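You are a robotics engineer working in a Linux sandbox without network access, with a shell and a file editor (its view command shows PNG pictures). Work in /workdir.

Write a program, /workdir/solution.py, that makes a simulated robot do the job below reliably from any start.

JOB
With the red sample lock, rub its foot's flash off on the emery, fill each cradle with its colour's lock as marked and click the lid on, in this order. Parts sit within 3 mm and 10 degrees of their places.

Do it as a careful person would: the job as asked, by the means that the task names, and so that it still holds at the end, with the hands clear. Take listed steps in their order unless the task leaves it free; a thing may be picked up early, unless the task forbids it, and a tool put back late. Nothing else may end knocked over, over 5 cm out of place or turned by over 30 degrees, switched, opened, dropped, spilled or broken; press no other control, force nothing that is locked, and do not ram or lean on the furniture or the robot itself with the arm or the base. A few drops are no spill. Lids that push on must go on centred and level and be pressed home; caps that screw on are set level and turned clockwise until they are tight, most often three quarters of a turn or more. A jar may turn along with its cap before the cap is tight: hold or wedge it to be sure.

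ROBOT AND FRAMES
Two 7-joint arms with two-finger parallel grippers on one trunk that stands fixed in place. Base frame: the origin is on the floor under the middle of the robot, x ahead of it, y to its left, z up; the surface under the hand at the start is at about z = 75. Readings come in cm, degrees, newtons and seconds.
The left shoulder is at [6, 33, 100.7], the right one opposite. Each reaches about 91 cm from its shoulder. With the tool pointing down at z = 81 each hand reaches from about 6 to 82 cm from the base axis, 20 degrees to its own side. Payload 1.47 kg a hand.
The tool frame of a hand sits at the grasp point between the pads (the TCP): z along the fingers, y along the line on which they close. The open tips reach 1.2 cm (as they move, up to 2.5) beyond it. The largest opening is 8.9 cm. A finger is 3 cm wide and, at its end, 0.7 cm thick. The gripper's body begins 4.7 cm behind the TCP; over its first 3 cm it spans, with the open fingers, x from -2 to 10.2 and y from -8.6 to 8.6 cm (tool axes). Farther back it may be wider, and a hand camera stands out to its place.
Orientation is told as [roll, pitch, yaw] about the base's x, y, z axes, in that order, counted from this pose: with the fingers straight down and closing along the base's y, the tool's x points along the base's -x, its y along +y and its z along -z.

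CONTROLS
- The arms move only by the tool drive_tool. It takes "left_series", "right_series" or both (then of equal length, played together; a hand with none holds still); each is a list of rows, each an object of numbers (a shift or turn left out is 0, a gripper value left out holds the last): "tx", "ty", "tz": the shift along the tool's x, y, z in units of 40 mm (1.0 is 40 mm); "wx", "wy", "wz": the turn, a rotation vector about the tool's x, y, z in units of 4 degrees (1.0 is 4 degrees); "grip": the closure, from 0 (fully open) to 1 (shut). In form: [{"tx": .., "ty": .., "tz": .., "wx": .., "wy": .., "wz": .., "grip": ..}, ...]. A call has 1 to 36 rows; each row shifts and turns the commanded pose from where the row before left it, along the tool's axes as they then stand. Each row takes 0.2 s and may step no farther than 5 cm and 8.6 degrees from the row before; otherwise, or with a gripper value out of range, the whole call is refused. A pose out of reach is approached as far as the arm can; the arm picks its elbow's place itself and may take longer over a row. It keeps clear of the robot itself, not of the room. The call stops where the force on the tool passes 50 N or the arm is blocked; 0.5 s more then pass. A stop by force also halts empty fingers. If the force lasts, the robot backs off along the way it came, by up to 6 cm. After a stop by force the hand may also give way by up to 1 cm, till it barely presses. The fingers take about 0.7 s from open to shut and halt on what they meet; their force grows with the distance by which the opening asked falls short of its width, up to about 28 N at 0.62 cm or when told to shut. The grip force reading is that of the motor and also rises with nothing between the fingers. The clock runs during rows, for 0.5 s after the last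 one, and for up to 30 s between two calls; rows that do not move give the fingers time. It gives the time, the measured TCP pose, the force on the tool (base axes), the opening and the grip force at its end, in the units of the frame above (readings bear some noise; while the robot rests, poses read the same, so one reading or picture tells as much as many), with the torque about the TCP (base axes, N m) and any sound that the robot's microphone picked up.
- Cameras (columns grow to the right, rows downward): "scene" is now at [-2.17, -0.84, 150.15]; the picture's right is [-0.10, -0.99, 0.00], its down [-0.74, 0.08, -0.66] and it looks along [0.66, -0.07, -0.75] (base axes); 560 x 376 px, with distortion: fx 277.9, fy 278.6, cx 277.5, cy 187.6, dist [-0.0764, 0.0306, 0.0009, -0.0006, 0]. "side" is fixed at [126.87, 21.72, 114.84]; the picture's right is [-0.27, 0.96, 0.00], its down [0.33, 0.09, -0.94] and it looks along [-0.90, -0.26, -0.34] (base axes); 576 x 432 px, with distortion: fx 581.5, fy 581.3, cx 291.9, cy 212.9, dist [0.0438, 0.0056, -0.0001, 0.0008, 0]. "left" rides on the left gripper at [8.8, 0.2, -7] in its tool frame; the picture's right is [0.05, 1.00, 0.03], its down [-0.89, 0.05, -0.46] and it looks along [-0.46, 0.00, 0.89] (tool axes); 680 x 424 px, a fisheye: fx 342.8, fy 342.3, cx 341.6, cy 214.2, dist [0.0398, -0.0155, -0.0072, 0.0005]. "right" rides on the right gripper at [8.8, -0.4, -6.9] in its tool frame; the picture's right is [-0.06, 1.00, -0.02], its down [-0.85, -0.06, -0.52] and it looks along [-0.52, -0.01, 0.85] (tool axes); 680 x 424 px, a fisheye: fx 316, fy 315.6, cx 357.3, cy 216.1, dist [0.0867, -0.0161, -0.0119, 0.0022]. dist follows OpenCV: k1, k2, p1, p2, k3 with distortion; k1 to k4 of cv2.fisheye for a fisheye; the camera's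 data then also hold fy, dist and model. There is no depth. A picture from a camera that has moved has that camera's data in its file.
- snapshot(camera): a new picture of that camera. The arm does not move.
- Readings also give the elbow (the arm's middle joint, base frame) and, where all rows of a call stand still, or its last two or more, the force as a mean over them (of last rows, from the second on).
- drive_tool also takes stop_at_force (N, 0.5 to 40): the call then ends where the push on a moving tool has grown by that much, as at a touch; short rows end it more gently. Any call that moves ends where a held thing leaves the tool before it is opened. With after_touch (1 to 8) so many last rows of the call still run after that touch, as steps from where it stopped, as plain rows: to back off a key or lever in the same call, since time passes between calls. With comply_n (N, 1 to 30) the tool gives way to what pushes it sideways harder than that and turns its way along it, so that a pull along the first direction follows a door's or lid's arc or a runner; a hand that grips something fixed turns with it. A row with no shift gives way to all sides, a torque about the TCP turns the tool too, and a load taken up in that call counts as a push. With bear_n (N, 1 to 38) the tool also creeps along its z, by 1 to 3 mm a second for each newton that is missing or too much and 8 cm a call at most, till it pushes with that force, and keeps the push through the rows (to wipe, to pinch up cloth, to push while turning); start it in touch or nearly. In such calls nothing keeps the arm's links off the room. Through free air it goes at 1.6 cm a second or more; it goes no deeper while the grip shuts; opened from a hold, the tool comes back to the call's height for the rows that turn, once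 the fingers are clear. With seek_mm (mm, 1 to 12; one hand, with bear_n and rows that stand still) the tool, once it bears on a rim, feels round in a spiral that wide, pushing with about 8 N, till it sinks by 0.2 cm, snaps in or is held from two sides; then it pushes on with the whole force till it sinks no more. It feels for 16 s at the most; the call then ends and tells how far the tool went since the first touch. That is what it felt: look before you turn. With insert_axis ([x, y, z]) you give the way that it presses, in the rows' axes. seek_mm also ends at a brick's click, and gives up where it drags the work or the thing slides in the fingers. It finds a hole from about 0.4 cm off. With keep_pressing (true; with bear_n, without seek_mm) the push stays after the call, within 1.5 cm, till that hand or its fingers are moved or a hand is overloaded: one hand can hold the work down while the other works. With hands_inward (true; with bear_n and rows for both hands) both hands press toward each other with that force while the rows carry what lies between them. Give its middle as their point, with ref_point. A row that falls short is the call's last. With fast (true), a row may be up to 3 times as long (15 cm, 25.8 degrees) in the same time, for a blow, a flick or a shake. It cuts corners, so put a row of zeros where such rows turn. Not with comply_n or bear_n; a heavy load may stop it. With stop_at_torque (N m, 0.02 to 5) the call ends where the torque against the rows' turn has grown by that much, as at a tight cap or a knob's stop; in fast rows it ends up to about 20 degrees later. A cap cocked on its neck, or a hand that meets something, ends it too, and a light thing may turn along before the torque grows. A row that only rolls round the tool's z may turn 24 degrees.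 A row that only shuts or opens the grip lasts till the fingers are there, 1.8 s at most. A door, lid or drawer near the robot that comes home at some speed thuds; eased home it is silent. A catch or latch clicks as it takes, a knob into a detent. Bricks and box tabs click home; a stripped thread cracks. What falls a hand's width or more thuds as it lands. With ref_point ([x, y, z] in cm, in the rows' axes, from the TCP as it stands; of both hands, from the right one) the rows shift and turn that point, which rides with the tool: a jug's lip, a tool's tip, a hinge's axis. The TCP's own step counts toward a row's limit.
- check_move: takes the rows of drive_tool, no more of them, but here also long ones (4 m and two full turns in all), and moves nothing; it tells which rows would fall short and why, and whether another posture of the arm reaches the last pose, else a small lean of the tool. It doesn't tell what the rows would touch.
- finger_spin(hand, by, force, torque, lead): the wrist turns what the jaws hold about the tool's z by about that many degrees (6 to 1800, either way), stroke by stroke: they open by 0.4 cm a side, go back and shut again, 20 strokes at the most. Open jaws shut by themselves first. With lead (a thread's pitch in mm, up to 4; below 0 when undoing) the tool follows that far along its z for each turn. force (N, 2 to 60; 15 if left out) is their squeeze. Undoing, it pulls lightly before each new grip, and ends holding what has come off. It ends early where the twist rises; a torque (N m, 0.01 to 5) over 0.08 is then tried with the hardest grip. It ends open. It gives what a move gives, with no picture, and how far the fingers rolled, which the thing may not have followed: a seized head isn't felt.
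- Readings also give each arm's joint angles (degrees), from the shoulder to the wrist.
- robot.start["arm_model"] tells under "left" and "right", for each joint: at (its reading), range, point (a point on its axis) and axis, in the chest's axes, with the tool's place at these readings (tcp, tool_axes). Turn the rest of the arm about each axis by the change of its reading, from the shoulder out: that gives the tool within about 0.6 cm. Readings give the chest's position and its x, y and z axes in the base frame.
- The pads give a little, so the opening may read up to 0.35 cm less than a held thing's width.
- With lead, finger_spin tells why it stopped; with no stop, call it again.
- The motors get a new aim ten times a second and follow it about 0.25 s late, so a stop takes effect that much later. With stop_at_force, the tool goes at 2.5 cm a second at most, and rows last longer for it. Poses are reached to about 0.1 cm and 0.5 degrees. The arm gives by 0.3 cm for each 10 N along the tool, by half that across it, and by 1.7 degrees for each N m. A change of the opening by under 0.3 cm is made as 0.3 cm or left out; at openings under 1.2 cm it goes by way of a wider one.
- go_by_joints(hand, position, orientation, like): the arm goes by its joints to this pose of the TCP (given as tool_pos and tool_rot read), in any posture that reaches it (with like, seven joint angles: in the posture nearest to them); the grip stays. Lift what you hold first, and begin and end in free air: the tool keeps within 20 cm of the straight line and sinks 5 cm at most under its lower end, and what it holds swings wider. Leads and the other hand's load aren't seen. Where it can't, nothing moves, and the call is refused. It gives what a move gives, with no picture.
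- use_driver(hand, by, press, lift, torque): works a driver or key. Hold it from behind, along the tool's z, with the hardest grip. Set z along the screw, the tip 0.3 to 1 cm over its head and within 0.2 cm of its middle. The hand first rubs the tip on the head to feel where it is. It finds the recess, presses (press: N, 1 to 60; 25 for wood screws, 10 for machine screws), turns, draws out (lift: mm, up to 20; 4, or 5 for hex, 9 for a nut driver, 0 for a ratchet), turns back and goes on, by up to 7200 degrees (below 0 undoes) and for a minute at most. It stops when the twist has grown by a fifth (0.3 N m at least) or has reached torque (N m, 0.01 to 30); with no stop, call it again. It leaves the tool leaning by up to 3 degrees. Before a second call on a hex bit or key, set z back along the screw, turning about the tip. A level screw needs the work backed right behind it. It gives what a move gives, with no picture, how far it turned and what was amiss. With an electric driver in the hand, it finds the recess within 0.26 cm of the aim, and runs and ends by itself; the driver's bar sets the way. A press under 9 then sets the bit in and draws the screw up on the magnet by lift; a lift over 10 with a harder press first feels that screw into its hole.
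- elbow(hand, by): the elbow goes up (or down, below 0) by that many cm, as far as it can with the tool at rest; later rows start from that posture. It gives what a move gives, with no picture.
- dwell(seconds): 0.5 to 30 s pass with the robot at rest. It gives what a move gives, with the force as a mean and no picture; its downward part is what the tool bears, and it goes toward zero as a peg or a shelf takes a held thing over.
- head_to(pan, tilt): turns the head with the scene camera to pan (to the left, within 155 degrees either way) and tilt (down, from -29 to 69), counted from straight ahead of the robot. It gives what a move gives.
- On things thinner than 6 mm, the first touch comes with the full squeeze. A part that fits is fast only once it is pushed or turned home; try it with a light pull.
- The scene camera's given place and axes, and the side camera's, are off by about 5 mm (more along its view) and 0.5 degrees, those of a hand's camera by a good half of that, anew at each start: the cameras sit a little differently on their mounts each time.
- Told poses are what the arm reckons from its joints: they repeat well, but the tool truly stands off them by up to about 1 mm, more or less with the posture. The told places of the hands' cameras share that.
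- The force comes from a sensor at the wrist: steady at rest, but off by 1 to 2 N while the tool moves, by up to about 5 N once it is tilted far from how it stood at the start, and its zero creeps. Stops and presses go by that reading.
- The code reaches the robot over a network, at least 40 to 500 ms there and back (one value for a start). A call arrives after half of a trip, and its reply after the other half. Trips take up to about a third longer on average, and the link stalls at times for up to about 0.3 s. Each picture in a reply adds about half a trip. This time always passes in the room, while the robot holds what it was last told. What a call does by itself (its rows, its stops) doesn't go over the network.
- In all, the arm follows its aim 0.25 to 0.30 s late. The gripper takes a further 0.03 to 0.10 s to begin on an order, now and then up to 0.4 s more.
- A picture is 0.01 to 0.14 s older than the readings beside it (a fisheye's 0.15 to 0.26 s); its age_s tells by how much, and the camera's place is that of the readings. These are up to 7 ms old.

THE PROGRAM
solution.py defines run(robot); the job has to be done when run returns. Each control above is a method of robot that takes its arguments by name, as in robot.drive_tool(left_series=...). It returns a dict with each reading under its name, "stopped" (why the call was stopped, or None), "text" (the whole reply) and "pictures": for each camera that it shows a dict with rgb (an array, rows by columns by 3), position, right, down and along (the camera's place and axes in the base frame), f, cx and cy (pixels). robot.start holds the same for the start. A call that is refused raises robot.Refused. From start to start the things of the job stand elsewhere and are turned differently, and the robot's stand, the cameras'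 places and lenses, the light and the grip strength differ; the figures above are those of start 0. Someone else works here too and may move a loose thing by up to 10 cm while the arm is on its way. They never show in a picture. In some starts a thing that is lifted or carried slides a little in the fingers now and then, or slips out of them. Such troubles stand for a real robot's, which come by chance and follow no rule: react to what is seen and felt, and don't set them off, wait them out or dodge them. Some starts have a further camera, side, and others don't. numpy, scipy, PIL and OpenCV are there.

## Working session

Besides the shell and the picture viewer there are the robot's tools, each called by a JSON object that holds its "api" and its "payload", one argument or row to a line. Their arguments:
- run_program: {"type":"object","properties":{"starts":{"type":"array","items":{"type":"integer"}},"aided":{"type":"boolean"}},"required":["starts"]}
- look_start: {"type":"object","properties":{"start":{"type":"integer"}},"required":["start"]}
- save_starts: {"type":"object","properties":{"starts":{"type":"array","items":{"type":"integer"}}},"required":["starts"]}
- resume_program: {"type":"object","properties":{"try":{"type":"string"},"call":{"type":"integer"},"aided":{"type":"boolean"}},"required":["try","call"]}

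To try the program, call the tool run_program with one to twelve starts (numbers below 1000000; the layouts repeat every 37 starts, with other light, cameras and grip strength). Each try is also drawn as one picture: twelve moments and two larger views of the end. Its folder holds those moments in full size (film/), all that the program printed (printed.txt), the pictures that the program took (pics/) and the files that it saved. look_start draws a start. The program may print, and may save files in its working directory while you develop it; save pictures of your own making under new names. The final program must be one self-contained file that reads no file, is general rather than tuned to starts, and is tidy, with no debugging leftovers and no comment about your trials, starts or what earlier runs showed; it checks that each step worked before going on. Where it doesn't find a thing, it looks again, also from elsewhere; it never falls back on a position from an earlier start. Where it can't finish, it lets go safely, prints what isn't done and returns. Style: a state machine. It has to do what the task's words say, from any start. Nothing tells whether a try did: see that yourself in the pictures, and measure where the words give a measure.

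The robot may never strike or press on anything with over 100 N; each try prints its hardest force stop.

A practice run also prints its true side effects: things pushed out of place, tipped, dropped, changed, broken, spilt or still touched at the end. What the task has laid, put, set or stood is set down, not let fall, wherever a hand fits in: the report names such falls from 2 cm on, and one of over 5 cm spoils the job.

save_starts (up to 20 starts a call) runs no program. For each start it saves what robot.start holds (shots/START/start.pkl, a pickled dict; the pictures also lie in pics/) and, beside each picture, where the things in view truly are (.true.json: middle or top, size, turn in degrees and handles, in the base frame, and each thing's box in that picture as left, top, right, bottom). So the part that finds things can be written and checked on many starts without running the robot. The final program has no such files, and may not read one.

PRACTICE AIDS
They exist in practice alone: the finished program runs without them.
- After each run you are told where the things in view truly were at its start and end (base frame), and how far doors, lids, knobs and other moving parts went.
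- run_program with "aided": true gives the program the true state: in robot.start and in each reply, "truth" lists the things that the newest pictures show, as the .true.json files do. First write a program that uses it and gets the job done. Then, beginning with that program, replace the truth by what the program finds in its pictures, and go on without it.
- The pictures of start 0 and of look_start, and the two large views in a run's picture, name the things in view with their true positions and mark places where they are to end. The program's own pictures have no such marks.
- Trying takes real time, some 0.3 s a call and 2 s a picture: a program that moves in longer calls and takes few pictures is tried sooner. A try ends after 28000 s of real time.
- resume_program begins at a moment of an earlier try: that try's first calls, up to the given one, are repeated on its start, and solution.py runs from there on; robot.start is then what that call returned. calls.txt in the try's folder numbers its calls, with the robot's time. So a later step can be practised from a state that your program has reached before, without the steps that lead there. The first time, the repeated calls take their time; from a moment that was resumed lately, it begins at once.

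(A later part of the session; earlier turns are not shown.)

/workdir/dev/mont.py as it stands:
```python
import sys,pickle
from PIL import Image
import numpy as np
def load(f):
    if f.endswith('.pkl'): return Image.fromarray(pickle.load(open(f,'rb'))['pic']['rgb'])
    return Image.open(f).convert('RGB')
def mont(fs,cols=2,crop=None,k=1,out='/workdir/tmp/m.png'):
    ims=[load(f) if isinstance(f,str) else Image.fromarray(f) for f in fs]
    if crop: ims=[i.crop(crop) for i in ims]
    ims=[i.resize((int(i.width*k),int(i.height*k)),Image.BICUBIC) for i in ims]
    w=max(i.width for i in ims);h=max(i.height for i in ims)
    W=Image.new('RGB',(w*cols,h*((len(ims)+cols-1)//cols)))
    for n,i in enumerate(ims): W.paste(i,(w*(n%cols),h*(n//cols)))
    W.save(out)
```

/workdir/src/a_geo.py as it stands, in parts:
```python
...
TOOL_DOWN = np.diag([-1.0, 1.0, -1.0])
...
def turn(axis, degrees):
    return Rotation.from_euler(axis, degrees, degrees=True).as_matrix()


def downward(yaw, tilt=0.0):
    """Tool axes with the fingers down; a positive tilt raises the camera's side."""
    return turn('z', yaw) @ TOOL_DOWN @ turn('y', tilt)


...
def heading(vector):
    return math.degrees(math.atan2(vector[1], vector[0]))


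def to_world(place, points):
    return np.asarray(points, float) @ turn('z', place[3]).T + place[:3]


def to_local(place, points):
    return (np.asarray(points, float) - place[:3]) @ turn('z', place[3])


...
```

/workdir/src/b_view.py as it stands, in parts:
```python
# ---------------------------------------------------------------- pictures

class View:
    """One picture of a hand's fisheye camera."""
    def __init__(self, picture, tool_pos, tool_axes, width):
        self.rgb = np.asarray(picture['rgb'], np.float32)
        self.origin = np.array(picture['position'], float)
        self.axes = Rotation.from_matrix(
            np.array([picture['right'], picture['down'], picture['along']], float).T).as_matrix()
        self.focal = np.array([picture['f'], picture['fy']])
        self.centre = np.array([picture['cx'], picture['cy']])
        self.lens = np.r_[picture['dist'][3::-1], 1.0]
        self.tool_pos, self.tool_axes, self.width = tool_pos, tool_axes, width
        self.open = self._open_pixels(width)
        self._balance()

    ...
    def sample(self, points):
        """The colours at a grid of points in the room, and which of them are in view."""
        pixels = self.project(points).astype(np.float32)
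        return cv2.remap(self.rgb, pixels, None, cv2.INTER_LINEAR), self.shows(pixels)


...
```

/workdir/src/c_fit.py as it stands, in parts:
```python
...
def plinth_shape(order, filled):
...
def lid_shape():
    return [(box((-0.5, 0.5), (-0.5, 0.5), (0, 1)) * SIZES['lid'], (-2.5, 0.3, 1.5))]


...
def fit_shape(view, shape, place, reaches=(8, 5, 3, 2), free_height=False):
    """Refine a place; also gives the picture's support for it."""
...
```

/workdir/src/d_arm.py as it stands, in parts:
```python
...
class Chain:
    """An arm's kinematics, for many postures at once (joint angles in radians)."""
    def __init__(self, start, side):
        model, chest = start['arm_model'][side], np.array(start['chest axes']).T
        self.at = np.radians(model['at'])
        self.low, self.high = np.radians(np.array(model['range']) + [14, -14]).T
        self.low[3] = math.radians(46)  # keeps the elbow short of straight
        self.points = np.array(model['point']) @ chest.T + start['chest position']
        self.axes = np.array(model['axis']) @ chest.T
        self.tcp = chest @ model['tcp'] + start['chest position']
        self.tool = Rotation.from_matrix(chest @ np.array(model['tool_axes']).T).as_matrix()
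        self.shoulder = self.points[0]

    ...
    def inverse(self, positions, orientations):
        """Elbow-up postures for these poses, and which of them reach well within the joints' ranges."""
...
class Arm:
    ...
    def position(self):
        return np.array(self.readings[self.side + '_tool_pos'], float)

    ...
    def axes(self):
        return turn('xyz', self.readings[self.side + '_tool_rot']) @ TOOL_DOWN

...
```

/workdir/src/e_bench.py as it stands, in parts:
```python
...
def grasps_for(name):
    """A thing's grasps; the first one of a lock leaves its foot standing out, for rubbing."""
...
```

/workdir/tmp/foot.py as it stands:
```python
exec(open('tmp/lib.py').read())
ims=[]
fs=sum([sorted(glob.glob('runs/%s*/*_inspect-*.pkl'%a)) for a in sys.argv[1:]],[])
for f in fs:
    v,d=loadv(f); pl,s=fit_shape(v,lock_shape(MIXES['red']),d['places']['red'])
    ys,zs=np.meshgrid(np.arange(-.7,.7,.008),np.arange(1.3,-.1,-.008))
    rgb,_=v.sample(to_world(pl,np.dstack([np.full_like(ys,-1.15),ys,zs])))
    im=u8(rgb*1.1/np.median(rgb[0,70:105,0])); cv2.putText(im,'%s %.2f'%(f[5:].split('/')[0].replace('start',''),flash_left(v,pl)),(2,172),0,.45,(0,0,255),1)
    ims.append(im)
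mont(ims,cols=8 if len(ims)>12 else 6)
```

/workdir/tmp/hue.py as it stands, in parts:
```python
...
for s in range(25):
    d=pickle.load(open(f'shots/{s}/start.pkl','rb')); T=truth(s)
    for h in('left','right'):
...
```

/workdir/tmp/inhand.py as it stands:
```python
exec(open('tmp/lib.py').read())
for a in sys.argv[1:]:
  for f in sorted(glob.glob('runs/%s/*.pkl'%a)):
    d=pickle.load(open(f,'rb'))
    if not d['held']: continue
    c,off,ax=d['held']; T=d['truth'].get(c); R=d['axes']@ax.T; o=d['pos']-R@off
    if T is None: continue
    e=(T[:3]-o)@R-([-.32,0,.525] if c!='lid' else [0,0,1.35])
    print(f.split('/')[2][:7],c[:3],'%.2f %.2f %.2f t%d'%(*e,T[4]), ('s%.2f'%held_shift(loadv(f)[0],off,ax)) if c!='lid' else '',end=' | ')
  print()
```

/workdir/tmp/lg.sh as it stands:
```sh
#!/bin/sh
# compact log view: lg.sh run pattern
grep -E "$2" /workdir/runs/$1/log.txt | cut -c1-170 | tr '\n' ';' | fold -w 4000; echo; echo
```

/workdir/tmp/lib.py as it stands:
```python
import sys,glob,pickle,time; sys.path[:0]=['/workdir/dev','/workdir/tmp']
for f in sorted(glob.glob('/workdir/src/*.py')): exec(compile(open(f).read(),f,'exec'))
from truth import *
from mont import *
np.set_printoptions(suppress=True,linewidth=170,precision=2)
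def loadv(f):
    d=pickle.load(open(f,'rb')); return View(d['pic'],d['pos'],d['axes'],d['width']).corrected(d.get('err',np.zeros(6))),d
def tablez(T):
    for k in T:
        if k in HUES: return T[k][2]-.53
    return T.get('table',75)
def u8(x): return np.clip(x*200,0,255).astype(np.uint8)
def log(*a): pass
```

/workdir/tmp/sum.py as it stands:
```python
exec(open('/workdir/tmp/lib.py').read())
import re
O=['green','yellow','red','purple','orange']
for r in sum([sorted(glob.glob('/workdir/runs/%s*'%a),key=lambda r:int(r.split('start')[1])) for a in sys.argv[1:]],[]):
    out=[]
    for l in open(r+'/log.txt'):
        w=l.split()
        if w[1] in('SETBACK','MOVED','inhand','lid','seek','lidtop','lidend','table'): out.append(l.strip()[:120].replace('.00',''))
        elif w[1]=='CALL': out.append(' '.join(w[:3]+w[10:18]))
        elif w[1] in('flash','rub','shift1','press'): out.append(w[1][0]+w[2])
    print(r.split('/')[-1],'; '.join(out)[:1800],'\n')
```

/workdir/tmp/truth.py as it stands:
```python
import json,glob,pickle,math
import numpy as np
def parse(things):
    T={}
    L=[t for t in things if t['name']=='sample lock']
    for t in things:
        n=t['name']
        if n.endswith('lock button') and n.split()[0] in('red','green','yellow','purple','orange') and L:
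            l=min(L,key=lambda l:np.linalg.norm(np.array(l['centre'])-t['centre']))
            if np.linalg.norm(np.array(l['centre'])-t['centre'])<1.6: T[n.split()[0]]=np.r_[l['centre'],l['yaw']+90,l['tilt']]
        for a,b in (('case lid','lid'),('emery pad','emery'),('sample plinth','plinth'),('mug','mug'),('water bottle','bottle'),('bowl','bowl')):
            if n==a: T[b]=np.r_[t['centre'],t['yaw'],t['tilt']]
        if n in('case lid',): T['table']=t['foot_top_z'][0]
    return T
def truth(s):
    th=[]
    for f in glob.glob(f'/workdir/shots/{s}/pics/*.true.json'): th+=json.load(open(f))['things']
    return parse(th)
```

{"api": "run_program", "payload": {
  "starts": [0,1,5,6,7,8],
  "aided": true
}}

```text
start 0: the program ran to its end; ended at 1024 s after 561 calls; force stops 0; side effects: none; picture: runs/020_start0/film.png
truly, at the start (base frame, cm): sample lock middle [72.7, 15.4, 75.5], turned -62.0 degrees; sample lock middle [63.9, -7.4, 75.5], turned -120.0 degrees; sample lock middle [67.3, 3.6, 75.5], turned -180.0 degrees; sample lock middle [70.9, 7.5, 75.5], turned -125.0 degrees; sample lock middle [61.3, 1.8, 75.5], turned -38.0 degrees; case lid middle [53.4, -16.0, 76.3], turned -88.0 degrees; green lock button middle [64.9, -8.0, 75.5], slid to -0.0 (shut 0.0, open 0.4); orange lock button middle [62.0, 2.7, 75.5], slid to -0.0 (shut 0.0, open 0.4); mug middle [55.4, -37.9, 79.7], turned -157.0 degrees; yellow lock button middle [67.3, 2.4, 75.5], slid to -0.0 (shut 0.0, open 0.4); lid middle [64.7, -48.6, 96.0], turned 83.0 degrees; sample plinth middle [75.9, -2.7, 75.9], turned -125.0 degrees; purple lock button middle [71.8, 6.9, 75.5], slid to -0.0 (shut 0.0, open 0.4); cord lock button middle [80.7, -17.2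, 75.5], slid to -0.0 (shut 0.0, open 0.4); bowl middle [71.8, -38.8, 77.1], turned 60.0 degrees; water bottle middle [64.7, -48.6, 85.6], turned 83.0 degrees
truly, at the end (base frame, cm): sample lock middle [76.7, -3.1, 76.9], turned 54.0 degrees; sample lock middle [79.9, 1.4, 76.9], turned 55.0 degrees; sample lock middle [78.5, -0.8, 76.9], turned 55.0 degrees; sample lock middle [75.1, -5.4, 76.9], turned 55.0 degrees; sample lock middle [73.6, -7.6, 76.9], turned 55.0 degrees; case lid middle [76.0, -2.6, 76.6], turned 55.0 degrees; lid middle [64.7, -48.6, 96.0], turned 83.0 degrees; mug middle [55.4, -37.9, 79.7], turned -157.0 degrees; water bottle middle [64.7, -48.6, 85.6], turned 83.0 degrees
truly, parts that move: green lock button slides from 0 (shut) to 4 (open) mm: -0 at the start, -0 to -0 on the way, -0 at the end; orange lock button slides from 0 (shut) to 4 (open) mm: -0 at the start, -0 to -0 on the way, -0 at the end; yellow lock button slides from 0 (shut) to 4 (open) mm: -0 at the start, -0 to -0 on the way, -0 at the end; purple lock button slides from 0 (shut) to 4 (open) mm: -0 at the start, -0 to -0 on the way, -0 at the end; cord lock button slides from 0 (shut) to 4 (open) mm: -0 at the start, -0 to -0 on the way, -0 at the end; red lock button slides from 0 (shut) to 4 (open) mm: -0 at the start, -0 to -0 on the way, -0 at the end

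start 1: the program ran to its end; ended at 755 s after 349 calls; force stops 0; side effects: none; picture: runs/020_start1/film.png
truly, at the start (base frame, cm): sample lock middle [42.9, 54.8, 74.8], turned -38.0 degrees; sample lock middle [41.2, 43.3, 74.8], turned -103.0 degrees; sample lock middle [38.6, 25.3, 74.8], turned -125.0 degrees; sample lock middle [42.9, 38.2, 74.8], turned -122.0 degrees; sample lock middle [43.0, 28.0, 74.8], turned -26.0 degrees; case lid middle [38.3, 14.0, 75.6], turned -57.0 degrees; lid middle [73.3, -3.1, 95.2], turned 103.0 degrees; mug middle [61.7, 0.8, 79.1], turned -171.0 degrees; water bottle middle [73.3, -3.1, 84.9], turned 103.0 degrees; bowl middle [71.4, 11.9, 76.4], turned 107.0 degrees; red lock button middle [43.6, 55.7, 74.8], slid to -0.0 (shut 0.0, open 0.4); green lock button middle [42.4, 43.1, 74.8], slid to -0.0 (shut 0.0, open 0.4); emery pad middle [52.0, 57.2, 74.9], turned -91.0 degrees; purple lock button middle [43.9, 37.6, 74.8], slid to -0.0 (shut 0.0, open 0.4); sample plinth middle [49.9, 39.5, 75.2], turned -81.0 degrees; cord lock middle [74.3, 20.9, 74.8], turned -179.0 degrees
truly, at the end (base frame, cm): sample lock middle [50.8, 39.3, 76.2], turned 100.0 degrees; sample lock middle [50.1, 45.0, 76.2], turned 99.0 degrees; sample lock middle [50.4, 42.1, 76.2], turned 99.0 degrees; sample lock middle [51.4, 36.7, 76.2], turned 100.0 degrees; sample lock middle [51.9, 33.8, 76.2], turned 99.0 degrees; case lid middle [50.0, 39.2, 75.9], turned 100.0 degrees; green lock button middle [48.9, 44.8, 76.2], slid to -0.0 (shut 0.0, open 0.4); yellow lock button middle [49.3, 41.9, 76.2], slid to -0.0 (shut 0.0, open 0.4); red lock button middle [49.7, 39.1, 76.2], slid to -0.0 (shut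 0.0, open 0.4); purple lock button middle [50.3, 36.5, 76.2], slid to -0.0 (shut 0.0, open 0.4); sample plinth middle [50.0, 39.2, 75.2], turned -80.0 degrees; orange lock button middle [50.8, 33.7, 76.2], slid to -0.0 (shut 0.0, open 0.4); emery pad middle [52.0, 57.2, 74.9], turned -91.0 degrees; springless cord lock middle [61.2, 46.4, 74.8], turned 64.0 degrees
truly, parts that move: red lock button slides from 0 (shut) to 4 (open) mm: -0 at the start, -0 to -0 on the way, -0 at the end; green lock button slides from 0 (shut) to 4 (open) mm: -0 at the start, -0 to -0 on the way, -0 at the end; purple lock button slides from 0 (shut) to 4 (open) mm: -0 at the start, -0 to -0 on the way, -0 at the end; yellow lock button slides from 0 (shut) to 4 (open) mm: -0 at the start, -0 to -0 on the way, -0 at the end; orange lock button slides from 0 (shut) to 4 (open) mm: -0 at the start, -0 to -0 on the way, -0 at the end; cord lock button slides from 0 (shut) to 4 (open) mm: -0 at the start, -0 to -0 on the way, -0 at the end

start 5: the program ran to its end; ended at 762 s after 378 calls; force stops 0; side effects: none; picture: runs/020_start5/film.png
truly, at the start (base frame, cm): sample lock middle [34.5, 53.5, 75.3], turned -42.0 degrees; sample lock middle [34.5, 38.2, 75.3], turned -73.0 degrees; sample lock middle [42.6, 25.3, 75.3], turned -154.0 degrees; sample lock middle [39.9, 47.0, 75.3], turned -122.0 degrees; sample lock middle [36.6, 48.1, 75.3], turned -26.0 degrees; case lid middle [46.6, 14.9, 76.1], turned -56.0 degrees; purple lock button middle [40.9, 46.4, 75.3], slid to -0.0 (shut 0.0, open 0.4); orange lock button middle [37.1, 49.1, 75.3], slid to -0.0 (shut 0.0, open 0.4); red lock button middle [35.3, 54.4, 75.3], slid to -0.0 (shut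 0.0, open 0.4); lid middle [69.6, -2.2, 95.7], turned 97.0 degrees; emery pad middle [46.3, 54.7, 75.4], turned -97.0 degrees; green lock button middle [35.6, 38.5, 75.3], slid to -0.0 (shut 0.0, open 0.4); sample plinth middle [46.9, 40.1, 75.7], turned -94.0 degrees; mug middle [58.3, 1.2, 79.2], turned -89.0 degrees; yellow lock button middle [43.1, 24.3, 75.3], slid to -0.0 (shut 0.0, open 0.4); springless cord lock middle [59.8, 47.1, 75.3], turned 64.0 degrees
truly, at the end (base frame, cm): sample lock middle [47.9, 39.9, 76.7], turned 87.0 degrees; sample lock middle [48.3, 45.5, 76.7], turned 87.0 degrees; sample lock middle [48.1, 42.7, 76.7], turned 87.0 degrees; sample lock middle [47.8, 37.0, 76.7], turned 87.0 degrees; sample lock middle [47.6, 34.2, 76.7], turned 87.0 degrees; case lid middle [47.1, 39.9, 76.4], turned 87.0 degrees; yellow lock button middle [47.0, 42.8, 76.7], slid to -0.0 (shut 0.0, open 0.4); green lock button middle [47.1, 45.6, 76.7], slid to -0.0 (shut 0.0, open 0.4); red lock button middle [46.8, 39.9, 76.7], slid to -0.0 (shut 0.0, open 0.4); purple lock button middle [46.6, 37.1, 76.7], slid to -0.0 (shut 0.0, open 0.4); orange lock button middle [46.4, 34.3, 76.7], slid to -0.0 (shut 0.0, open 0.4); sample plinth middle [47.1, 39.9, 75.7], turned -93.0 degrees; emery pad middle [46.3, 54.7, 75.4], turned -97.0 degrees; springless cord lock middle [59.8, 47.1, 75.3], turned 64.0 degrees; cord lock button middle [60.3, 48.1, 75.3], slid to -0.0 (shut 0.0, open 0.4); cord lock button middle [61.6, 43.5, 75.3], slid to -0.0 (shut 0.0, open 0.4)
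truly, parts that move: purple lock button slides from 0 (shut) to 4 (open) mm: -0 at the start, -0 to -0 on the way, -0 at the end; orange lock button slides from 0 (shut) to 4 (open) mm: -0 at the start, -0 to -0 on the way, -0 at the end; red lock button slides from 0 (shut) to 4 (open) mm: -0 at the start, -0 to -0 on the way, -0 at the end; green lock button slides from 0 (shut) to 4 (open) mm: -0 at the start, -0 to -0 on the way, -0 at the end; yellow lock button slides from 0 (shut) to 4 (open) mm: -0 at the start, -0 to -0 on the way, -0 at the end; cord lock button slides from 0 (shut) to 4 (open) mm: -0 at the start, -0 to -0 on the way, -0 at the end
press: the lid did not sit right

start 6: the program ran to its end; ended at 561 s after 284 calls; force stops 0; side effects: none; picture: runs/020_start6/film.png
truly, at the start (base frame, cm): sample lock middle [38.0, 37.8, 74.9], turned -43.0 degrees; sample lock middle [43.6, 24.7, 74.9], turned -56.0 degrees; sample lock middle [35.6, 18.7, 74.9], turned -161.0 degrees; sample lock middle [38.5, 30.3, 74.9], turned -121.0 degrees; sample lock middle [54.9, 18.0, 74.9], turned 39.0 degrees; case lid middle [52.6, 5.6, 75.7], turned 49.0 degrees; yellow lock button middle [36.0, 17.6, 74.9], slid to -0.0 (shut 0.0, open 0.4); orange lock button middle [54.1, 18.9, 74.9], slid to -0.0 (shut 0.0, open 0.4); green lock button middle [44.6, 25.3, 74.9], slid to -0.0 (shut 0.0, open 0.4); mug middle [59.7, -12.3, 79.3], turned -130.0 degrees; purple lock button middle [39.5, 29.7, 74.9], slid to -0.0 (shut 0.0, open 0.4); lid middle [73.3, -11.9, 95.4], turned 104.0 degrees; sample plinth middle [53.6, 31.2, 75.3], turned -70.0 degrees; bowl middle [70.7, 2.4, 76.8], turned 56.0 degrees; red lock button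 middle [38.8, 38.6, 74.9], slid to -0.0 (shut 0.0, open 0.4); cord lock button middle [66.3, 23.6, 74.9], slid to -0.0 (shut 0.0, open 0.4)
truly, at the end (base frame, cm): sample lock middle [54.7, 31.7, 76.4], turned 110.0 degrees; sample lock middle [52.8, 36.9, 76.4], turned 110.0 degrees; sample lock middle [53.7, 34.3, 76.4], turned 110.0 degrees; sample lock middle [55.7, 29.1, 76.4], turned 110.0 degrees; sample lock middle [56.6, 26.5, 76.4], turned 110.0 degrees; case lid middle [53.8, 31.3, 76.1], turned -70.0 degrees; green lock button middle [51.7, 36.5, 76.4], slid to -0.0 (shut 0.0, open 0.4); yellow lock button middle [52.7, 33.9, 76.4], slid to -0.0 (shut 0.0, open 0.4); emery pad middle [54.3, 51.9, 75.1], turned -102.0 degrees; red lock button middle [53.7, 31.4, 76.4], slid to -0.0 (shut 0.0, open 0.4); sample plinth middle [53.8, 31.3, 75.3], turned -70.0 degrees; purple lock button middle [54.6, 28.7, 76.4], slid to -0.0 (shut 0.0, open 0.4); orange lock button middle [55.6, 26.1, 76.4], slid to -0.0 (shut 0.0, open 0.4)
truly, parts that move: yellow lock button slides from 0 (shut) to 4 (open) mm: -0 at the start, -0 to -0 on the way, -0 at the end; orange lock button slides from 0 (shut) to 4 (open) mm: -0 at the start, -0 to -0 on the way, -0 at the end; green lock button slides from 0 (shut) to 4 (open) mm: -0 at the start, -0 to -0 on the way, -0 at the end; purple lock button slides from 0 (shut) to 4 (open) mm: -0 at the start, -0 to -0 on the way, -0 at the end; red lock button slides from 0 (shut) to 4 (open) mm: -0 at the start, -0 to -0 on the way, -0 at the end; cord lock button slides from 0 (shut) to 4 (open) mm: -0 at the start, -0 to -0 on the way, -0 at the end

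start 7: the program ran to its end; ended at 538 s after 277 calls; force stops 0; side effects: none; picture: runs/020_start7/film.png
truly, at the start (base frame, cm): sample lock middle [41.1, 55.3, 76.0], turned -2.0 degrees; sample lock middle [41.6, 29.7, 76.0], turned -57.0 degrees; sample lock middle [49.3, 25.0, 76.0], turned -155.0 degrees; sample lock middle [40.1, 50.9, 76.0], turned -117.0 degrees; sample lock middle [36.2, 33.7, 76.0], turned -14.0 degrees; case lid middle [44.4, 10.8, 76.8], turned -63.0 degrees; purple lock button middle [41.1, 50.4, 76.0], slid to -0.0 (shut 0.0, open 0.4); red lock button middle [41.2, 56.4, 76.0], slid to -0.0 (shut 0.0, open 0.4); mug middle [63.5, -0.8, 79.9], turned -72.0 degrees; lid middle [77.0, -4.4, 96.4], turned 126.0 degrees; emery pad middle [51.3, 55.8, 76.1], turned -133.0 degrees; orange lock button middle [36.5, 34.8, 76.0], slid to -0.0 (shut 0.0, open 0.4); sample plinth middle [49.2, 38.4, 76.4], turned -134.0 degrees; green lock button middle [42.5, 30.4, 76.0], slid to -0.0 (shut 0.0, open 0.4); water bottle middle [77.0, -4.4, 86.1], turned 126.0 degrees; yellow lock button middle [49.8, 24.0, 76.0], slid to -0.0 (shut 0.0, open 0.4)
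truly, at the end (base frame, cm): sample lock middle [50.2, 38.0, 77.4], turned 47.0 degrees; sample lock middle [54.0, 42.2, 77.4], turned 47.0 degrees; sample lock middle [52.2, 40.2, 77.4], turned 47.0 degrees; sample lock middle [48.4, 36.1, 77.4], turned 47.0 degrees; sample lock middle [46.5, 34.0, 77.4], turned 47.0 degrees; case lid middle [49.6, 38.7, 77.1], turned 47.0 degrees; orange lock button middle [45.7, 34.8, 77.4], slid to -0.0 (shut 0.0, open 0.4); purple lock button middle [47.5, 36.8, 77.4], slid to -0.0 (shut 0.0, open 0.4); red lock button middle [49.4, 38.7, 77.4], slid to -0.0 (shut 0.0, open 0.4); yellow lock button middle [51.3, 40.9, 77.4], slid to -0.0 (shut 0.0, open 0.4); sample plinth middle [49.6, 38.7, 76.4], turned -133.0 degrees; green lock button middle [53.2, 43.0, 77.4], slid to -0.0 (shut 0.0, open 0.4); emery pad middle [51.3, 55.8, 76.1], turned -133.0 degrees; springless cord lock middle [62.2, 45.5, 76.0], turned 66.0 degrees
truly, parts that move: purple lock button slides from 0 (shut) to 4 (open) mm: -0 at the start, -0 to -0 on the way, -0 at the end; red lock button slides from 0 (shut) to 4 (open) mm: -0 at the start, -0 to -0 on the way, -0 at the end; orange lock button slides from 0 (shut) to 4 (open) mm: -0 at the start, -0 to -0 on the way, -0 at the end; green lock button slides from 0 (shut) to 4 (open) mm: -0 at the start, -0 to -0 on the way, -0 at the end; yellow lock button slides from 0 (shut) to 4 (open) mm: -0 at the start, -0 to -0 on the way, -0 at the end; cord lock button slides from 0 (shut) to 4 (open) mm: -0 at the start, -0 to -0 on the way, -0 at the end

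start 8: the program ran to its end; ended at 158 s after 75 calls; force stops 0; side effects: none; picture: runs/020_start8/film.png
truly, at the start (base frame, cm): sample lock middle [69.8, 6.6, 76.5], turned -78.0 degrees; sample lock middle [67.5, -8.4, 76.5], turned -118.0 degrees; sample lock middle [57.8, -7.9, 76.5], turned 142.0 degrees; sample lock middle [73.4, 4.4, 76.5], turned -169.0 degrees; sample lock middle [67.3, 1.7, 76.5], turned -40.0 degrees; case lid middle [51.5, -20.3, 77.3], turned 152.0 degrees; yellow lock button middle [57.1, -8.8, 76.5], slid to -0.0 (shut 0.0, open 0.4); mug middle [53.0, -47.2, 81.1], turned -162.0 degrees; lid middle [58.9, -58.8, 97.0], turned 74.0 degrees; green lock button middle [68.5, -8.9, 76.5], slid to -0.0 (shut 0.0, open 0.4)
truly, at the end (base frame, cm): sample lock middle [69.8, 6.6, 76.5], turned -78.0 degrees; sample lock middle [67.5, -8.4, 76.5], turned -118.0 degrees; sample lock middle [57.8, -7.9, 76.5], turned 142.0 degrees; sample lock middle [73.4, 4.4, 76.5], turned -169.0 degrees; sample lock middle [67.3, 1.7, 76.5], turned -40.0 degrees; case lid middle [51.5, -20.3, 77.3], turned 152.0 degrees; lid middle [58.9, -58.8, 97.0], turned 74.0 degrees; mug middle [53.0, -47.2, 81.1], turned -162.0 degrees; water bottle middle [58.9, -58.8, 86.6], turned 74.0 degrees
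truly, parts that move: yellow lock button slides from 0 (shut) to 4 (open) mm: -0 at the start, -0 to -0 on the way, -0 at the end; green lock button slides from 0 (shut) to 4 (open) mm: -0 at the start, -0 to -0 on the way, -0 at the end; orange lock button slides from 0 (shut) to 4 (open) mm: -0 at the start, -0 to -0 on the way, -0 at the end; red lock button slides from 0 (shut) to 4 (open) mm: -0 at the start, -0 to -0 on the way, -0 at the end; purple lock button slides from 0 (shut) to 4 (open) mm: -0 at the start, -0 to -0 on the way, -0 at the end; cord lock button slides from 0 (shut) to 4 (open) mm: -0 at the start, -0 to -0 on the way, -0 at the end
rub: no way to carry the red
rub: no way to carry the red
rub: no way to carry the red
rub: no way to carry the red
rub: no way to carry the red
rub: no way to carry the red
Not done: rubbing the red lock's flash off, filling the red cradle, filling the orange cradle, filling the yellow cradle, filling the green cradle, filling the purple cradle, clicking the lid on
```

```bash
cd /workdir; python3 tmp/sum.py 020
```

```text
020_start0 #7 table 75.02 -0.10; r-0.68; f0.15; r-0.64; f0.11; r-0.72; f0.18; r-0.68; f0.20; r-0.72; f0.05; s-0.11; s-0.05; s-0.13; s-0.07; s-0.03; #99 inhand [-0.02 0.03 -0.28] -0.16 0.83; #100 lid -0.08; #100 lidtop 0.05; p10; p16; #100 CALL snap; p24; #100 lidend -0.07; #100 lidend -0.06 

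020_start1 #14 table 74.22 -0.21; r-0.39; r-0.55; f0.49; r-0.38; r-0.50; f0.06; s-0.03; s-0.03; s-0.07; s0.01; s-0.05; #68 inhand [0 0.03 -0.37] 0.04 0.57; #69 lid 0.24; #69 seek [0.27 -0.08 0.19] None; #70 MOVED red [50.70 39.60 76.20 189 89] [50.80 39.30 76.20 190 89]; #70 MOVED purple [51.20 36.90 76.20 190 89] [51.40 36.70 76.20 189 89]; #70 MOVED yellow [50.30 42.40 76.20 189 89] [50.40 42.10 76.20 189 89]; #70 MOVED orange [51.70 34.20 76.20 190 89] [51.90 33.80 76.20 189 89]; #70 lidtop 0.16; p10; #70 CALL snap; p16; #70 lidend 0.05; #70 lidend 0.02 

020_start5 #14 table 74.77 -0.14; r-0.32; r-0.39; r-0.41; r-0.44; r-0.47; f0.05; s-0.07; s0.05; s0.01; s-0.07; s-0.13; #64 inhand [0.44 -0.01 -0.79] 0.22 0.51; #65 lid -0.20; #65 lidtop 0.35; p10; p16; p24; p31; p38; #65 lidend 0.13; #65 lidend 0.55; #66 MOVED orange [47.40 34.50 76.70 176 90] [47.70 34.50 76.70 176 90]; #66 MOVED purple [47.60 37.20 76.70 176 90] [47.90 37.20 76.70 176 90]; #66 MOVED red [47.90 40.20 76.70 176 90] [48.20 40.20 76.70 176 90]; #66 MOVED plinth [46.90 40.10 75.70 -94 0] [47.20 40.10 75.70 -94 0]; #66 MOVED yellow [48.10 42.90 76.70 176 90] [48.40 42.90 76.70 177 90]; #66 MOVED green [48.30 45.80 76.70 176 90] [48.60 45.80 76.70 176 90]; #66 SETBACK press the lid did not sit right; #67 MOVED lid [47.30 40.70 76.70 86 2] [46.90 14.70 76.10 -56 0]; #67 MOVED orange [47.70 34.50 76.70 176 90] [47.40 34.50 76.70 176 90]; #67 MOVED purple [47.90 37.20 76.70 176 90] [47.60 37.20 76.70 176 90]; #67 MOVED red [48.20 40.20 76.70 176 90] [47.90 40.20 76.70 176 90]; #67 MOVED yellow [48.40 42.90 76.70 177 90] [48 43 76.70 176 90]; #72 MOVED green [48.60 45.80 76.70 176 90] [48.30 45.80 76.70 176 90]; #76 inhand [0.05 -0.01 -0.10] 0.04 0.75; #77 MOVED green [48.30 45.80 76.70 176 90] [48.20 45.50 76.70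 176 90]; #77 lid 0.44; #77 seek [0.16 0.07 0.19] None; #78 MOVED yellow [47.90 42.90 76.70 176 90] [48.10 42.70 76.70 177 90]; #78 MOVED orange [47.30 34.40 76.70 176 90] [47.50 34.20 76.70 176 90]; #78 lidtop 0.10; p10; #78 CALL snap; p16; #78 lidend -0.02; #78 lidend 0 

020_start6 #10 table 74.42 -0.04; r-0.27; r-0.27; r-0.29; r-0.31; r-0.33; r-0.45; f0.05; s0.23; s0.11; s0.03; s-0.09; s-0.01; #55 inhand [-0.14 0.04 0] 0.11 0.68; #56 lid 0.12; #56 lidtop 0.11; p10; p16; #56 CALL snap; p24; #56 lidend -0.01; #56 lidend 0.01 

020_start7 #10 table 75.46 -0.13; r-0.25; r-0.27; r-0.41; r-0.45; r-0.48; f0.02; s0.01; s-0.03; s0.01; s-0.11; s0.07; #53 inhand [0.13 -0.01 -0.13] -0.01 0.63; #54 lid 0.19; #54 seek [-0.41 0.01 0.14] None; #55 MOVED red [49.90 37.70 77.40 136 90] [50.10 38 77.40 137 90]; #55 MOVED plinth [49.10 38.40 76.40 -133 0] [49.50 38.70 76.40 -133 0]; #55 MOVED yellow [51.70 39.80 77.40 137 90] [52.10 40.20 77.40 137 90]; #55 MOVED purple [47.90 35.60 77.40 137 90] [48.30 36 77.40 137 90]; #55 MOVED green [53.70 41.90 77.40 137 90] [53.90 42.20 77.40 137 90]; #55 MOVED orange [45.90 33.50 77.40 137 90] [46.40 34 77.40 137 90]; #55 lidtop 0.12; p10; #55 CALL snap; p16; #55 lidend 0.02; #55 lidend -0.01 

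020_start8 #8 table 76 -0.18; #10 SETBACK rub no way to carry the red; #13 SETBACK rub no way to carry the red; #16 SETBACK rub no way to carry the red; #19 SETBACK rub no way to carry the red; #22 SETBACK rub no way to carry the red; #25 SETBACK rub no way to carry the red 
```

```bash
cd /workdir && python3 tmp/foot.py 020; python3 tmp/inhand.py 020_start0 020_start1 020_start5 020_start6 020_start7 | tr '|' '\n' | grep -E 'lid|rub' | tr '\n' '|'; echo; tmp/lg.sh 020_start0 'rub|emery'; tmp/lg.sh 020_start8 'emery|lock'|cut -c1-400; for s in 0 1 5 6 7; do grep -E 'ground|placed' runs/020_start$s/log.txt | awk '{printf "%s%s ",substr($2,1,1),$NF}'; echo; done;python3 tmp/seat.py 020
```

```text
 015_rub red -0.12 -0.02 -0.06 t11 s0.09 | 016_rub red 0.47 -0.00 0.05 t1 s0.65 | 023_rub red -0.05 0.01 -0.04 t11 s0.13 | 024_rub red 0.38 0.05 0.03 t0 s0.73 | 031_rub red -0.22 0.07 -0.09 t11 s0.01 | 032_rub red 0.47 0.05 0.07 t0 s0.73 | 039_rub red -0.21 0.03 -0.07 t11 s0.09 | 040_rub red 0.44 0.03 0.04 t0 s0.67 | 047_rub red -0.12 0.03 -0.07 t11 s0.09 | 048_rub red 0.54 0.03 0.09 t0 s0.79 | 098_tak lid -0.05 -0.00 -0.13 t0  | 099_cov lid -0.02 0.03 -0.13 t0  | 100_cov lid -0.03 0.00 0.21 t0  | 019_rub red 0.07 -0.02 -0.15 t11 s0.19 | 020_rub red 0.52 -0.07 -0.02 t1 s0.73 | 030_rub red 0.00 -0.01 0.02 t11 s0.07 | 031_rub red 0.40 -0.05 0.11 t0 s0.43 | 067_tak lid 0.01 -0.02 0.00 t0  | 068_cov lid 0.05 0.02 -0.40 t1  | 069_cov lid 0.08 0.01 -0.01 t1  | 070_cov lid -0.00 -0.06 -0.06 t1  | 019_rub red 0.08 0.00 -0.10 t11 s0.15 | 020_rub red 0.37 -0.03 0.03 t0 s0.47 | 063_tak lid 0.09 -0.01 -0.10 t0  | 064_cov lid 0.04 0.01 -0.05 t0  | 065_cov lid -0.40 0.01 0.68 t0  | 075_tak lid 0.07 -0.03 -0.07 t0  | 076_cov lid 0.08 -0.03 -0.07 t0  | 077_cov lid 0.05 0.00 -0.06 t0  | 078_cov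 lid 0.05 -0.02 -0.11 t0  | 015_rub red 0.06 0.03 -0.03 t11 s0.31 | 016_rub red 0.44 0.04 0.06 t0 s0.59 | 054_tak lid -0.12 -0.07 0.03 t0  | 055_cov lid -0.17 0.01 0.01 t1  | 056_cov lid -0.13 0.06 0.01 t0  | 015_rub red -0.03 0.02 -0.04 t11 s0.13 | 016_rub red 0.39 -0.04 0.06 t0 s0.47 | 052_tak lid 0.07 -0.01 -0.03 t0  | 053_cov lid 0.09 0.01 -0.03 t0  | 054_cov lid 0.04 0.00 -0.01 t1  | 055_cov lid 0.09 0.03 -0.06 t0  |
#4 block emery [52.68 -29.62 75.12 132.00] 0.42;#5 block emery [86.22 8.26 75.12 136.00] 0.78;#8 block emery [86.28 8.26 75.02 136.00] 0.91;#14 rubq [54.20 94.80 -83.40 71.10 -27.80 -19.00 116.30] 3.49;#15 rubtouch [-0.04 -0.02 0.11];#15 rub -0.68 [-0.50 1.90 5.20] None;#19 block emery [86.25 8.38 75.02 140.00] 0.91;#22 rubq [53.90 95.50 -84.30 70.60 -27.90 -19.30 117.90] 3.37;#23 rubtouch [0.03 0.03 0.09];#23 rub -0.64 [0.20 3.60 6.50] None;#27 block emery [86.29 8.40 75.02 140.00] 0.93;#30 rubq [53.50 95.00 -83.80 70.40 -27.60 -19.70 116.90] 3.58;#31 rubtouch [0.03 -0.05 0.13];#31 rub -0.72 [0.40 1.70 6.20] None;#35 block emery [86.32 8.52 75.02 140.00] 0.91;#38 rubq [53.50 95.30 -84.40 70.00 -29.20 -19.40 118.70] 3.42;#39 rubtouch [-0.02 0.06 0.11];#39 rub -0.68 [-0.20 3.60 6.60] None;#43 block emery [86.19 8.46 75.02 140.00] 0.91;#46 rubq [55.10 90.10 -77.10 69.30 -36.40 -8.80 119.60] 3.39;#47 rubtouch [0.06 -0.10 0.14];#47 rub -0.72 [-0.20 3.40 7.00] None;

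#5 block emery [89.41 -1.69 76.17 120.00] 0.86;#5 block lid [52.06 -19.67 76.17 152.00] 0.97;#9 block emery [89.65 -1.57 76.00 120.00] 0.94;#10 lock red [70.10 6.70 76.00 12.23] 0.50 0.30;#11 block lid [51.57 -20.23 76.00 152.00] 0.94;#12 block emery [89.66 -1.73 76.00 120.00] 0.93;#13 lock red [70.13 6.69 76.00 12.26] 0.55 0.28;#14 block lid [51.70 -20.35 76.00 152.00] 0.94;#15 block emery [89.56

g0.03 g0.04 g0.04 g0.05 g0.04 g0.04 g0.02 p0.31 g0.02 g0.02 p0.31 g0.03 g0.00 p0.32 g0.03 g0.02 p0.32 g0.04 g0.01 p0.30 
g0.18 g0.03 g0.05 g0.07 p0.48 g0.03 p0.48 g0.06 p0.30 g0.08 p0.48 g0.06 p0.48 
g0.03 g0.01 p0.28 g0.02 p0.43 g0.00 p0.30 g0.01 p0.45 g0.02 p0.44 
g0.03 g0.04 p0.30 g0.01 p0.29 g0.02 p0.43 g0.05 p0.45 g0.03 p0.46 
g0.01 g0.02 p0.28 g0.02 p0.44 g0.01 p0.45 g0.01 p0.43 g0.02 p0.43 
82 [(0.25, -0.05, -0.08, -0.0, 'g020_5/035_'), (0.27, 0.05, 0.02, -0.0, 'o020_0/066_'), (0.28, 0.0, -0.0, -0.0, 'g020_0/093_'), (0.28, 0.1, 0.06, -0.0, 'y020_1/058_'), (0.28, 0.1, 0.06, -0.0, 'y020_1/064_'), (0.28, 0.55, -0.07, -0.0, 'r020_5/053_'), (0.28, 0.6, -0.08, -0.0, 'g020_5/047_'), (0.29, 0.05, 0.02, -0.0, 'o020_0/075_')]
108 [(0.22, 'g020_7/025_'), (0.22, 'r020_1/006_'), (0.22, 'r020_7/025_'), (0.23, 'r020_7/019_'), (0.27, 'p020_7/019_'), (0.29, 'o020_7/019_'), (0.3, 'g020_6/025_'), (0.46, 'g020_6/031_')]
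[(0.33, -1.3, -0.11, -0.0, 'o020_7/025_'), (0.32, -0.15, -0.11, -0.0, 'o020_7/043_'), (0.37, -0.1, -0.08, -0.0, 'g020_5/041_'), (0.47, -0.1, -0.06, 0.1, 'r020_6/025_'), (0.46, -0.1, -0.02, 0.1, 'p020_6/031_'), (0.41, -0.1, 0.03, 0.1, 'r020_6/033_')] [(0.29, 0.55, -0.15, -0.0, 'y020_0/093_'), (0.3, 0.55, -0.07, -0.0, 'r020_5/047_'), (0.28, 0.55, -0.07, -0.0, 'r020_5/053_'), (0.32, 0.55, -0.11, -0.0, 'o020_7/049_'), (0.28, 0.6, -0.08, -0.0, 'g020_5/047_'), (0.29, 0.6, -0.08, -0.0, 'g020_5/053_')]
high []
```

View /workdir/tmp/m.png

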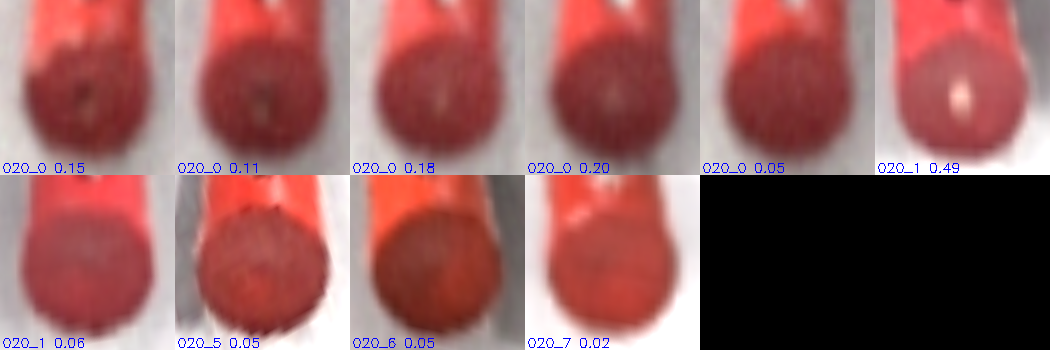

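```bash
cd /workdir && cat > tmp/t9.py <<'E'
exec(open('tmp/lib.py').read())
ims=[]
for s in range(25):
    st=pickle.load(open(f'shots/{s}/start.pkl','rb')); T=truth(s); tb=tablez(T)
    out={}
    for cam in ('left','right'):
        v=View(st['pictures'][cam],np.array(st[cam+'_tool_pos']),turn('xyz',st[cam+'_tool_rot'])@TOOL_DOWN,8.89)
    p=st['pictures']['scene']; R=np.array([p['right'],p['down'],p['along']])
    if T['lid'][1]<0:
        xs,ys=np.meshgrid(np.arange(100,55,-.2),np.arange(25,-25,-.2),indexing='ij')
        P=(np.dstack([xs,ys,np.full_like(xs,tb+1.2)]).reshape(-1,3)-p['position'])@R.T
        q,_=cv2.projectPoints(P,np.zeros(3),np.zeros(3),np.array([[p['f'],0,p['cx']],[0,p['fy'],p['cy']],[0,0,1.]]),np.array(p['dist']))
        im=cv2.remap(p['rgb'],q.reshape(*xs.shape,2).astype(np.float32),None,cv2.INTER_CUBIC)
        for y in(33,-33): cv2.circle(im,(int((25-y)*5),(100-6)*5),85*5,(0,0,255),1)
        cv2.putText(im,str(s),(3,220),0,.7,(0,255,0),2); ims.append(im)
    print(s,*[k+str(T[k][[0,1,3]].round()) for k in('plinth','emery','lid') if k in T],end='; ')
mont(ims,cols=5)
st=pickle.load(open(f'shots/8/start.pkl','rb')); ch=Chain(st,'right'); print('\n',st['arm_model']['right']['range'])
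for lo in (46,38,30):
  ch.low[3]=math.radians(lo)
  for tilt in (73,60):
    for sw in (0,15,30):
        r=np.arange(70,95,.25); ax=np.tile(downward(200+sw,tilt),(len(r),1,1))
        offset,axes,_=(c[0] for c in grasps_for('red')); foot=axes.T@([-1.15,0,.525]-offset)
        pos=np.r_[ch.shoulder[:2],76.5]+np.outer(r,turn('z',20)[:,0])-ax@foot
        q,ok=ch.inverse(pos,ax); print(lo,tilt,sw,r[ok].max(),np.degrees(q[ok][-1]).round())
E
python3 tmp/t9.py
```

```text
0 plinth[  76.   -3. -125.] lid[ 53. -16. -88.]; 1 plinth[ 50.  40. -81.] emery[ 52.  57. -91.] lid[ 38.  14. -57.]; 2 plinth[  74.   -4. -162.] lid[ 59. -22. 104.]; 3 plinth[  66.   -1. -110.] lid[ 44. -15. -16.]; 4 plinth[ 56.  34. -42.] emery[  51.   56. -127.] lid[ 53.   9. 102.]; 5 plinth[ 47.  40. -94.] emery[ 46.  55. -97.] lid[ 47.  15. -56.]; 6 plinth[ 54.  31. -70.] lid[53.  6. 49.]; 7 plinth[  49.   38. -134.] emery[  51.   56. -133.] lid[ 44.  11. -63.]; 8 lid[ 52. -20. 152.]; 9 plinth[ 58.  35. -83.] emery[ 55.  56. -66.] lid[  44.   13. -133.]; 10 plinth[ 68.  -1. -89.] lid[ 53. -14. 109.]; 11 plinth[  73.    4. -123.] lid[ 56. -11. -30.]; 12 plinth[  68.   -2. -128.] lid[ 49. -10. 140.]; 13 plinth[  66.    4. -138.] lid[ 52. -14. 178.]; 14 lid[ 53. -33.  72.]; 15 plinth[ 50.  39. -97.] emery[ 48.  58. -94.] lid[  44.   13. -109.]; 16 plinth[ 59.  34. -87.] lid[ 58.  13. 129.]; 17 plinth[ 48.  44. -48.] emery[ 53.  61. -99.] lid[  55.   19. -103.]; 18 plinth[  68.    4. -178.] lid[  49.   -3. -146.]; 19 plinth[  67.  -13. -125.] lid[  50.  -28. -156.]; 20 plinth[ 71.   2. -84.] emery[  82.   21. -176.] lid[ 50. -16. -23.]; 21 plinth[ 45.  38. -89.] emery[  51.   52. -135.] lid[ 46.  11. -23.]; 22 plinth[  56.   33. -146.] emery[ 62.  48. -78.] lid[ 54.  13. -68.]; 23 plinth[  72.    4. -109.]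 lid[ 55. -15. -71.]; 24 plinth[  68.  -14. -150.] lid[ 53. -28.  33.]; 
 [[-175.0, 175.0], [-116.0, 118.0], [-175.0, 175.0], [-3.0, 181.0], [-175.0, 175.0], [-95.0, 178.0], [-175.0, 175.0]]
46 73 0 87.25 [ 20.  87.   0.  46.  -0. -26.   0.]
46 73 15 87.0 [  19.   75.    0.   46.  131.   21. -138.]
46 73 30 86.25 [  14.   76.    0.   47.  108.   36. -123.]
46 60 0 87.75 [20. 81.  0. 47. -0. -8.  0.]
46 60 15 86.0 [ 21.  74.   0.  47.  91.  12. -98.]
46 60 30 85.5 [  16.   74.    0.   46.   82.   29. -100.]
38 73 0 88.0 [ 20.  91.   0.  39.  -0. -23.   0.]
38 73 15 88.0 [  19.   80.    0.   39.  125.   18. -131.]
38 73 30 87.25 [  14.   81.    0.   39.  104.   35. -118.]
38 60 0 88.5 [20. 85.  0. 39.  0. -4. -0.]
38 60 15 87.5 [ 21.  80.   0.  38.  78.  12. -85.]
38 60 30 86.5 [ 16.  79.   0.  39.  77.  30. -94.]
30 73 0 88.5 [ 20.  95.   0.  30.  -0. -19.   0.]
30 73 15 88.75 [  20.   85.    0.   30.  118.   16. -123.]
30 73 30 88.0 [  15.   86.    0.   31.   99.   34. -113.]
30 60 0 89.0 [20. 89.  0. 31.  0. -0. -0.]
30 60 15 88.25 [ 21.  85.   0.  31.  69.  13. -76.]
30 60 30 87.0 [ 16.  82.   0.  33.  74.  30. -90.]
```

View /workdir/tmp/m.png

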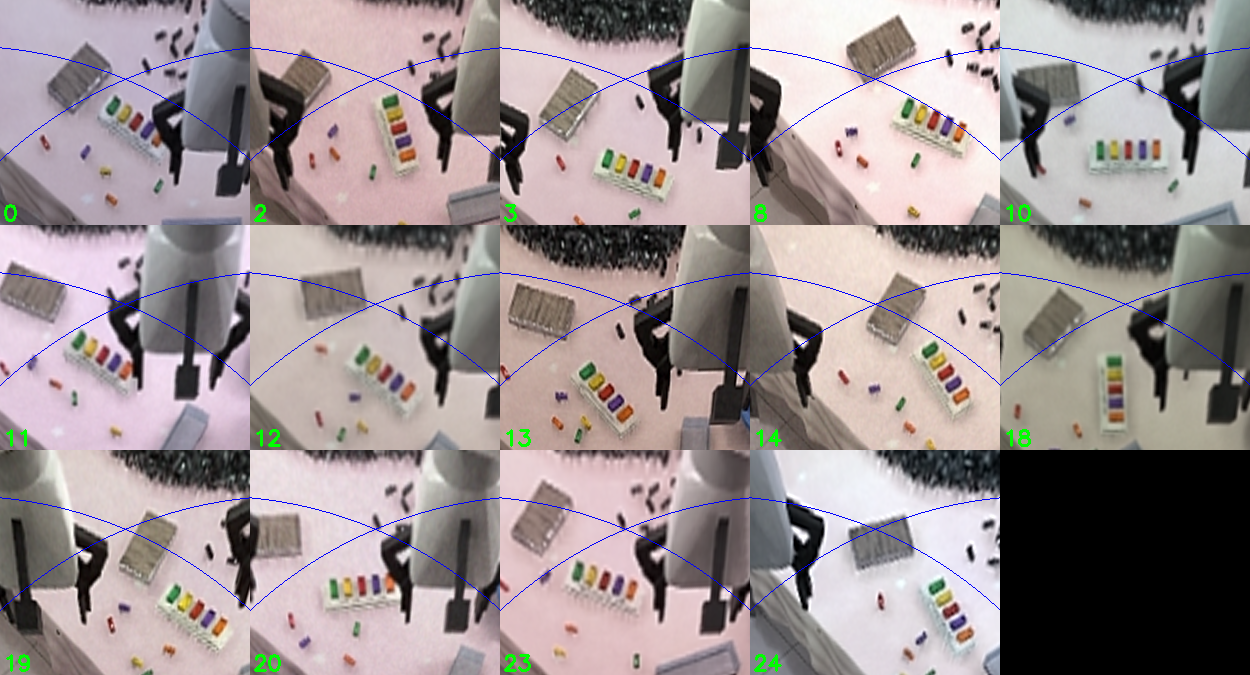

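```bash
cd /workdir && cat > tmp/t10.py <<'E'
exec(open('tmp/lib.py').read())
for f in sorted(glob.glob('runs/0[12][078]_*/*_cover-*.pkl')):
    v,d=loadv(f); T=d['truth'].get('lid')
    _,off,ax=d['held']; R=d['axes']@ax.T; lid=np.r_[d['pos']-R@off,heading(R[:,0])]
    if lid[2]-d['table']<2.5 or T is None: continue
    print(f[5:19],(T[:3]-lid[:3])@R-[0,0,1.35],end=' ')
    for z in np.arange(-.15,1.6,.15):
        p,s=fit_shape(v,lid_shape(),lid-[0,0,z,0],(14,6,3,2)); print('%d/%d'%(s*100,to_local(lid,p[:3])[0]*100),end=' ')
    print()
ims=[]
for f in ['020_start0/075','020_start1/052','020_start5/047','020_start6/031','020_start7/025','020_start7/049']:
    v,d=loadv(glob.glob('runs/'+f+'*')[0]); T=d['truth']['plinth']
    pl,s=fit_shape(v,plinth_shape(['green','yellow','red','purple','orange'],d['filled']),np.r_[T[:2],T[2]-.95,T[3]])
    xs,ys=np.meshgrid(np.arange(-7.5,7.5,.022),np.arange(2.5,-1.3,-.022))
    ims.append(u8(v.sample(to_world(pl,np.dstack([xs,ys,np.full_like(xs,2.0)])))[0]*1.2)); print(f,s,to_local(pl,v.origin))
mont(ims,cols=2)
E
python3 tmp/t10.py
```

```text
017_start0/069 [ 0.1   0.07 -0.17] 11/2 44/11 54/10 58/8 66/8 42/7 13/7 57/-5 11/7 50/10 52/9 61/-22 
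017_start4/050 [ 0.08  0.04 -0.01] 25/-3 53/3 57/8 50/15 13/21 2/26 18/64 26/54 30/63 21/71 14/97 1/63 
018_start1/089 [ 0.1   0.05 -0.72] 0/-51 2/-26 0/-43 1/-25 0/0 20/0 68/4 50/9 57/13 24/37 52/33 55/37 
018_start1/096 [ 0.15 -0.03 -1.34] 0/-21 0/-20 0/-25 0/-43 0/-37 0/-35 0/-3 0/0 3/5 47/10 60/14 49/18 
018_start3/066 [ 0.12  0.06 -0.09] 5/-11 35/2 72/8 69/39 34/45 11/47 59/46 39/47 60/43 57/48 34/52 32/54 
020_start0/099 [-0.02  0.03 -0.13] 10/0 58/-1 81/-1 82/-2 56/-3 16/-4 7/-10 0/-1 39/-3 78/-35 84/-5 85/-6 
020_start1/068 [ 0.05  0.02 -0.4 ] 0/-49 0/-21 0/-8 18/-2 73/2 51/7 39/10 61/7 38/11 44/22 55/28 55/32 
020_start5/064 [ 0.04  0.01 -0.05] 17/1 67/6 69/13 44/17 59/14 38/20 38/50 57/18 41/25 20/28 18/61 10/66 
020_start5/076 [ 0.08 -0.03 -0.07] 0/-5 42/0 74/7 59/11 33/10 61/14 8/33 13/52 56/18 30/22 6/41 28/58 
020_start6/055 [-0.17  0.01  0.01] 7/-8 69/-14 51/-20 41/-25 15/-26 51/-26 29/-48 25/-56 31/-73 34/-60 25/-61 23/-78 
020_start7/053 [ 0.09  0.01 -0.03] 12/0 52/6 62/14 50/21 19/25 18/31 42/29 58/22 13/55 11/59 5/63 3/67 
020_start0/075 0.5945027051625503 [-0.42 -1.27 16.63]
020_start1/052 0.6836701416792867 [ 0.22  0.56 15.9 ]
020_start5/047 0.7294916567705796 [ 0.32  0.04 16.03]
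020_start6/031 0.6288380246228036 [-0.38 -0.71 16.08]
020_start7/025 0.625767185561635 [-0.34 -0.16 16.67]
020_start7/049 0.7281102136767089 [-0.28 -0.1  16.67]
```

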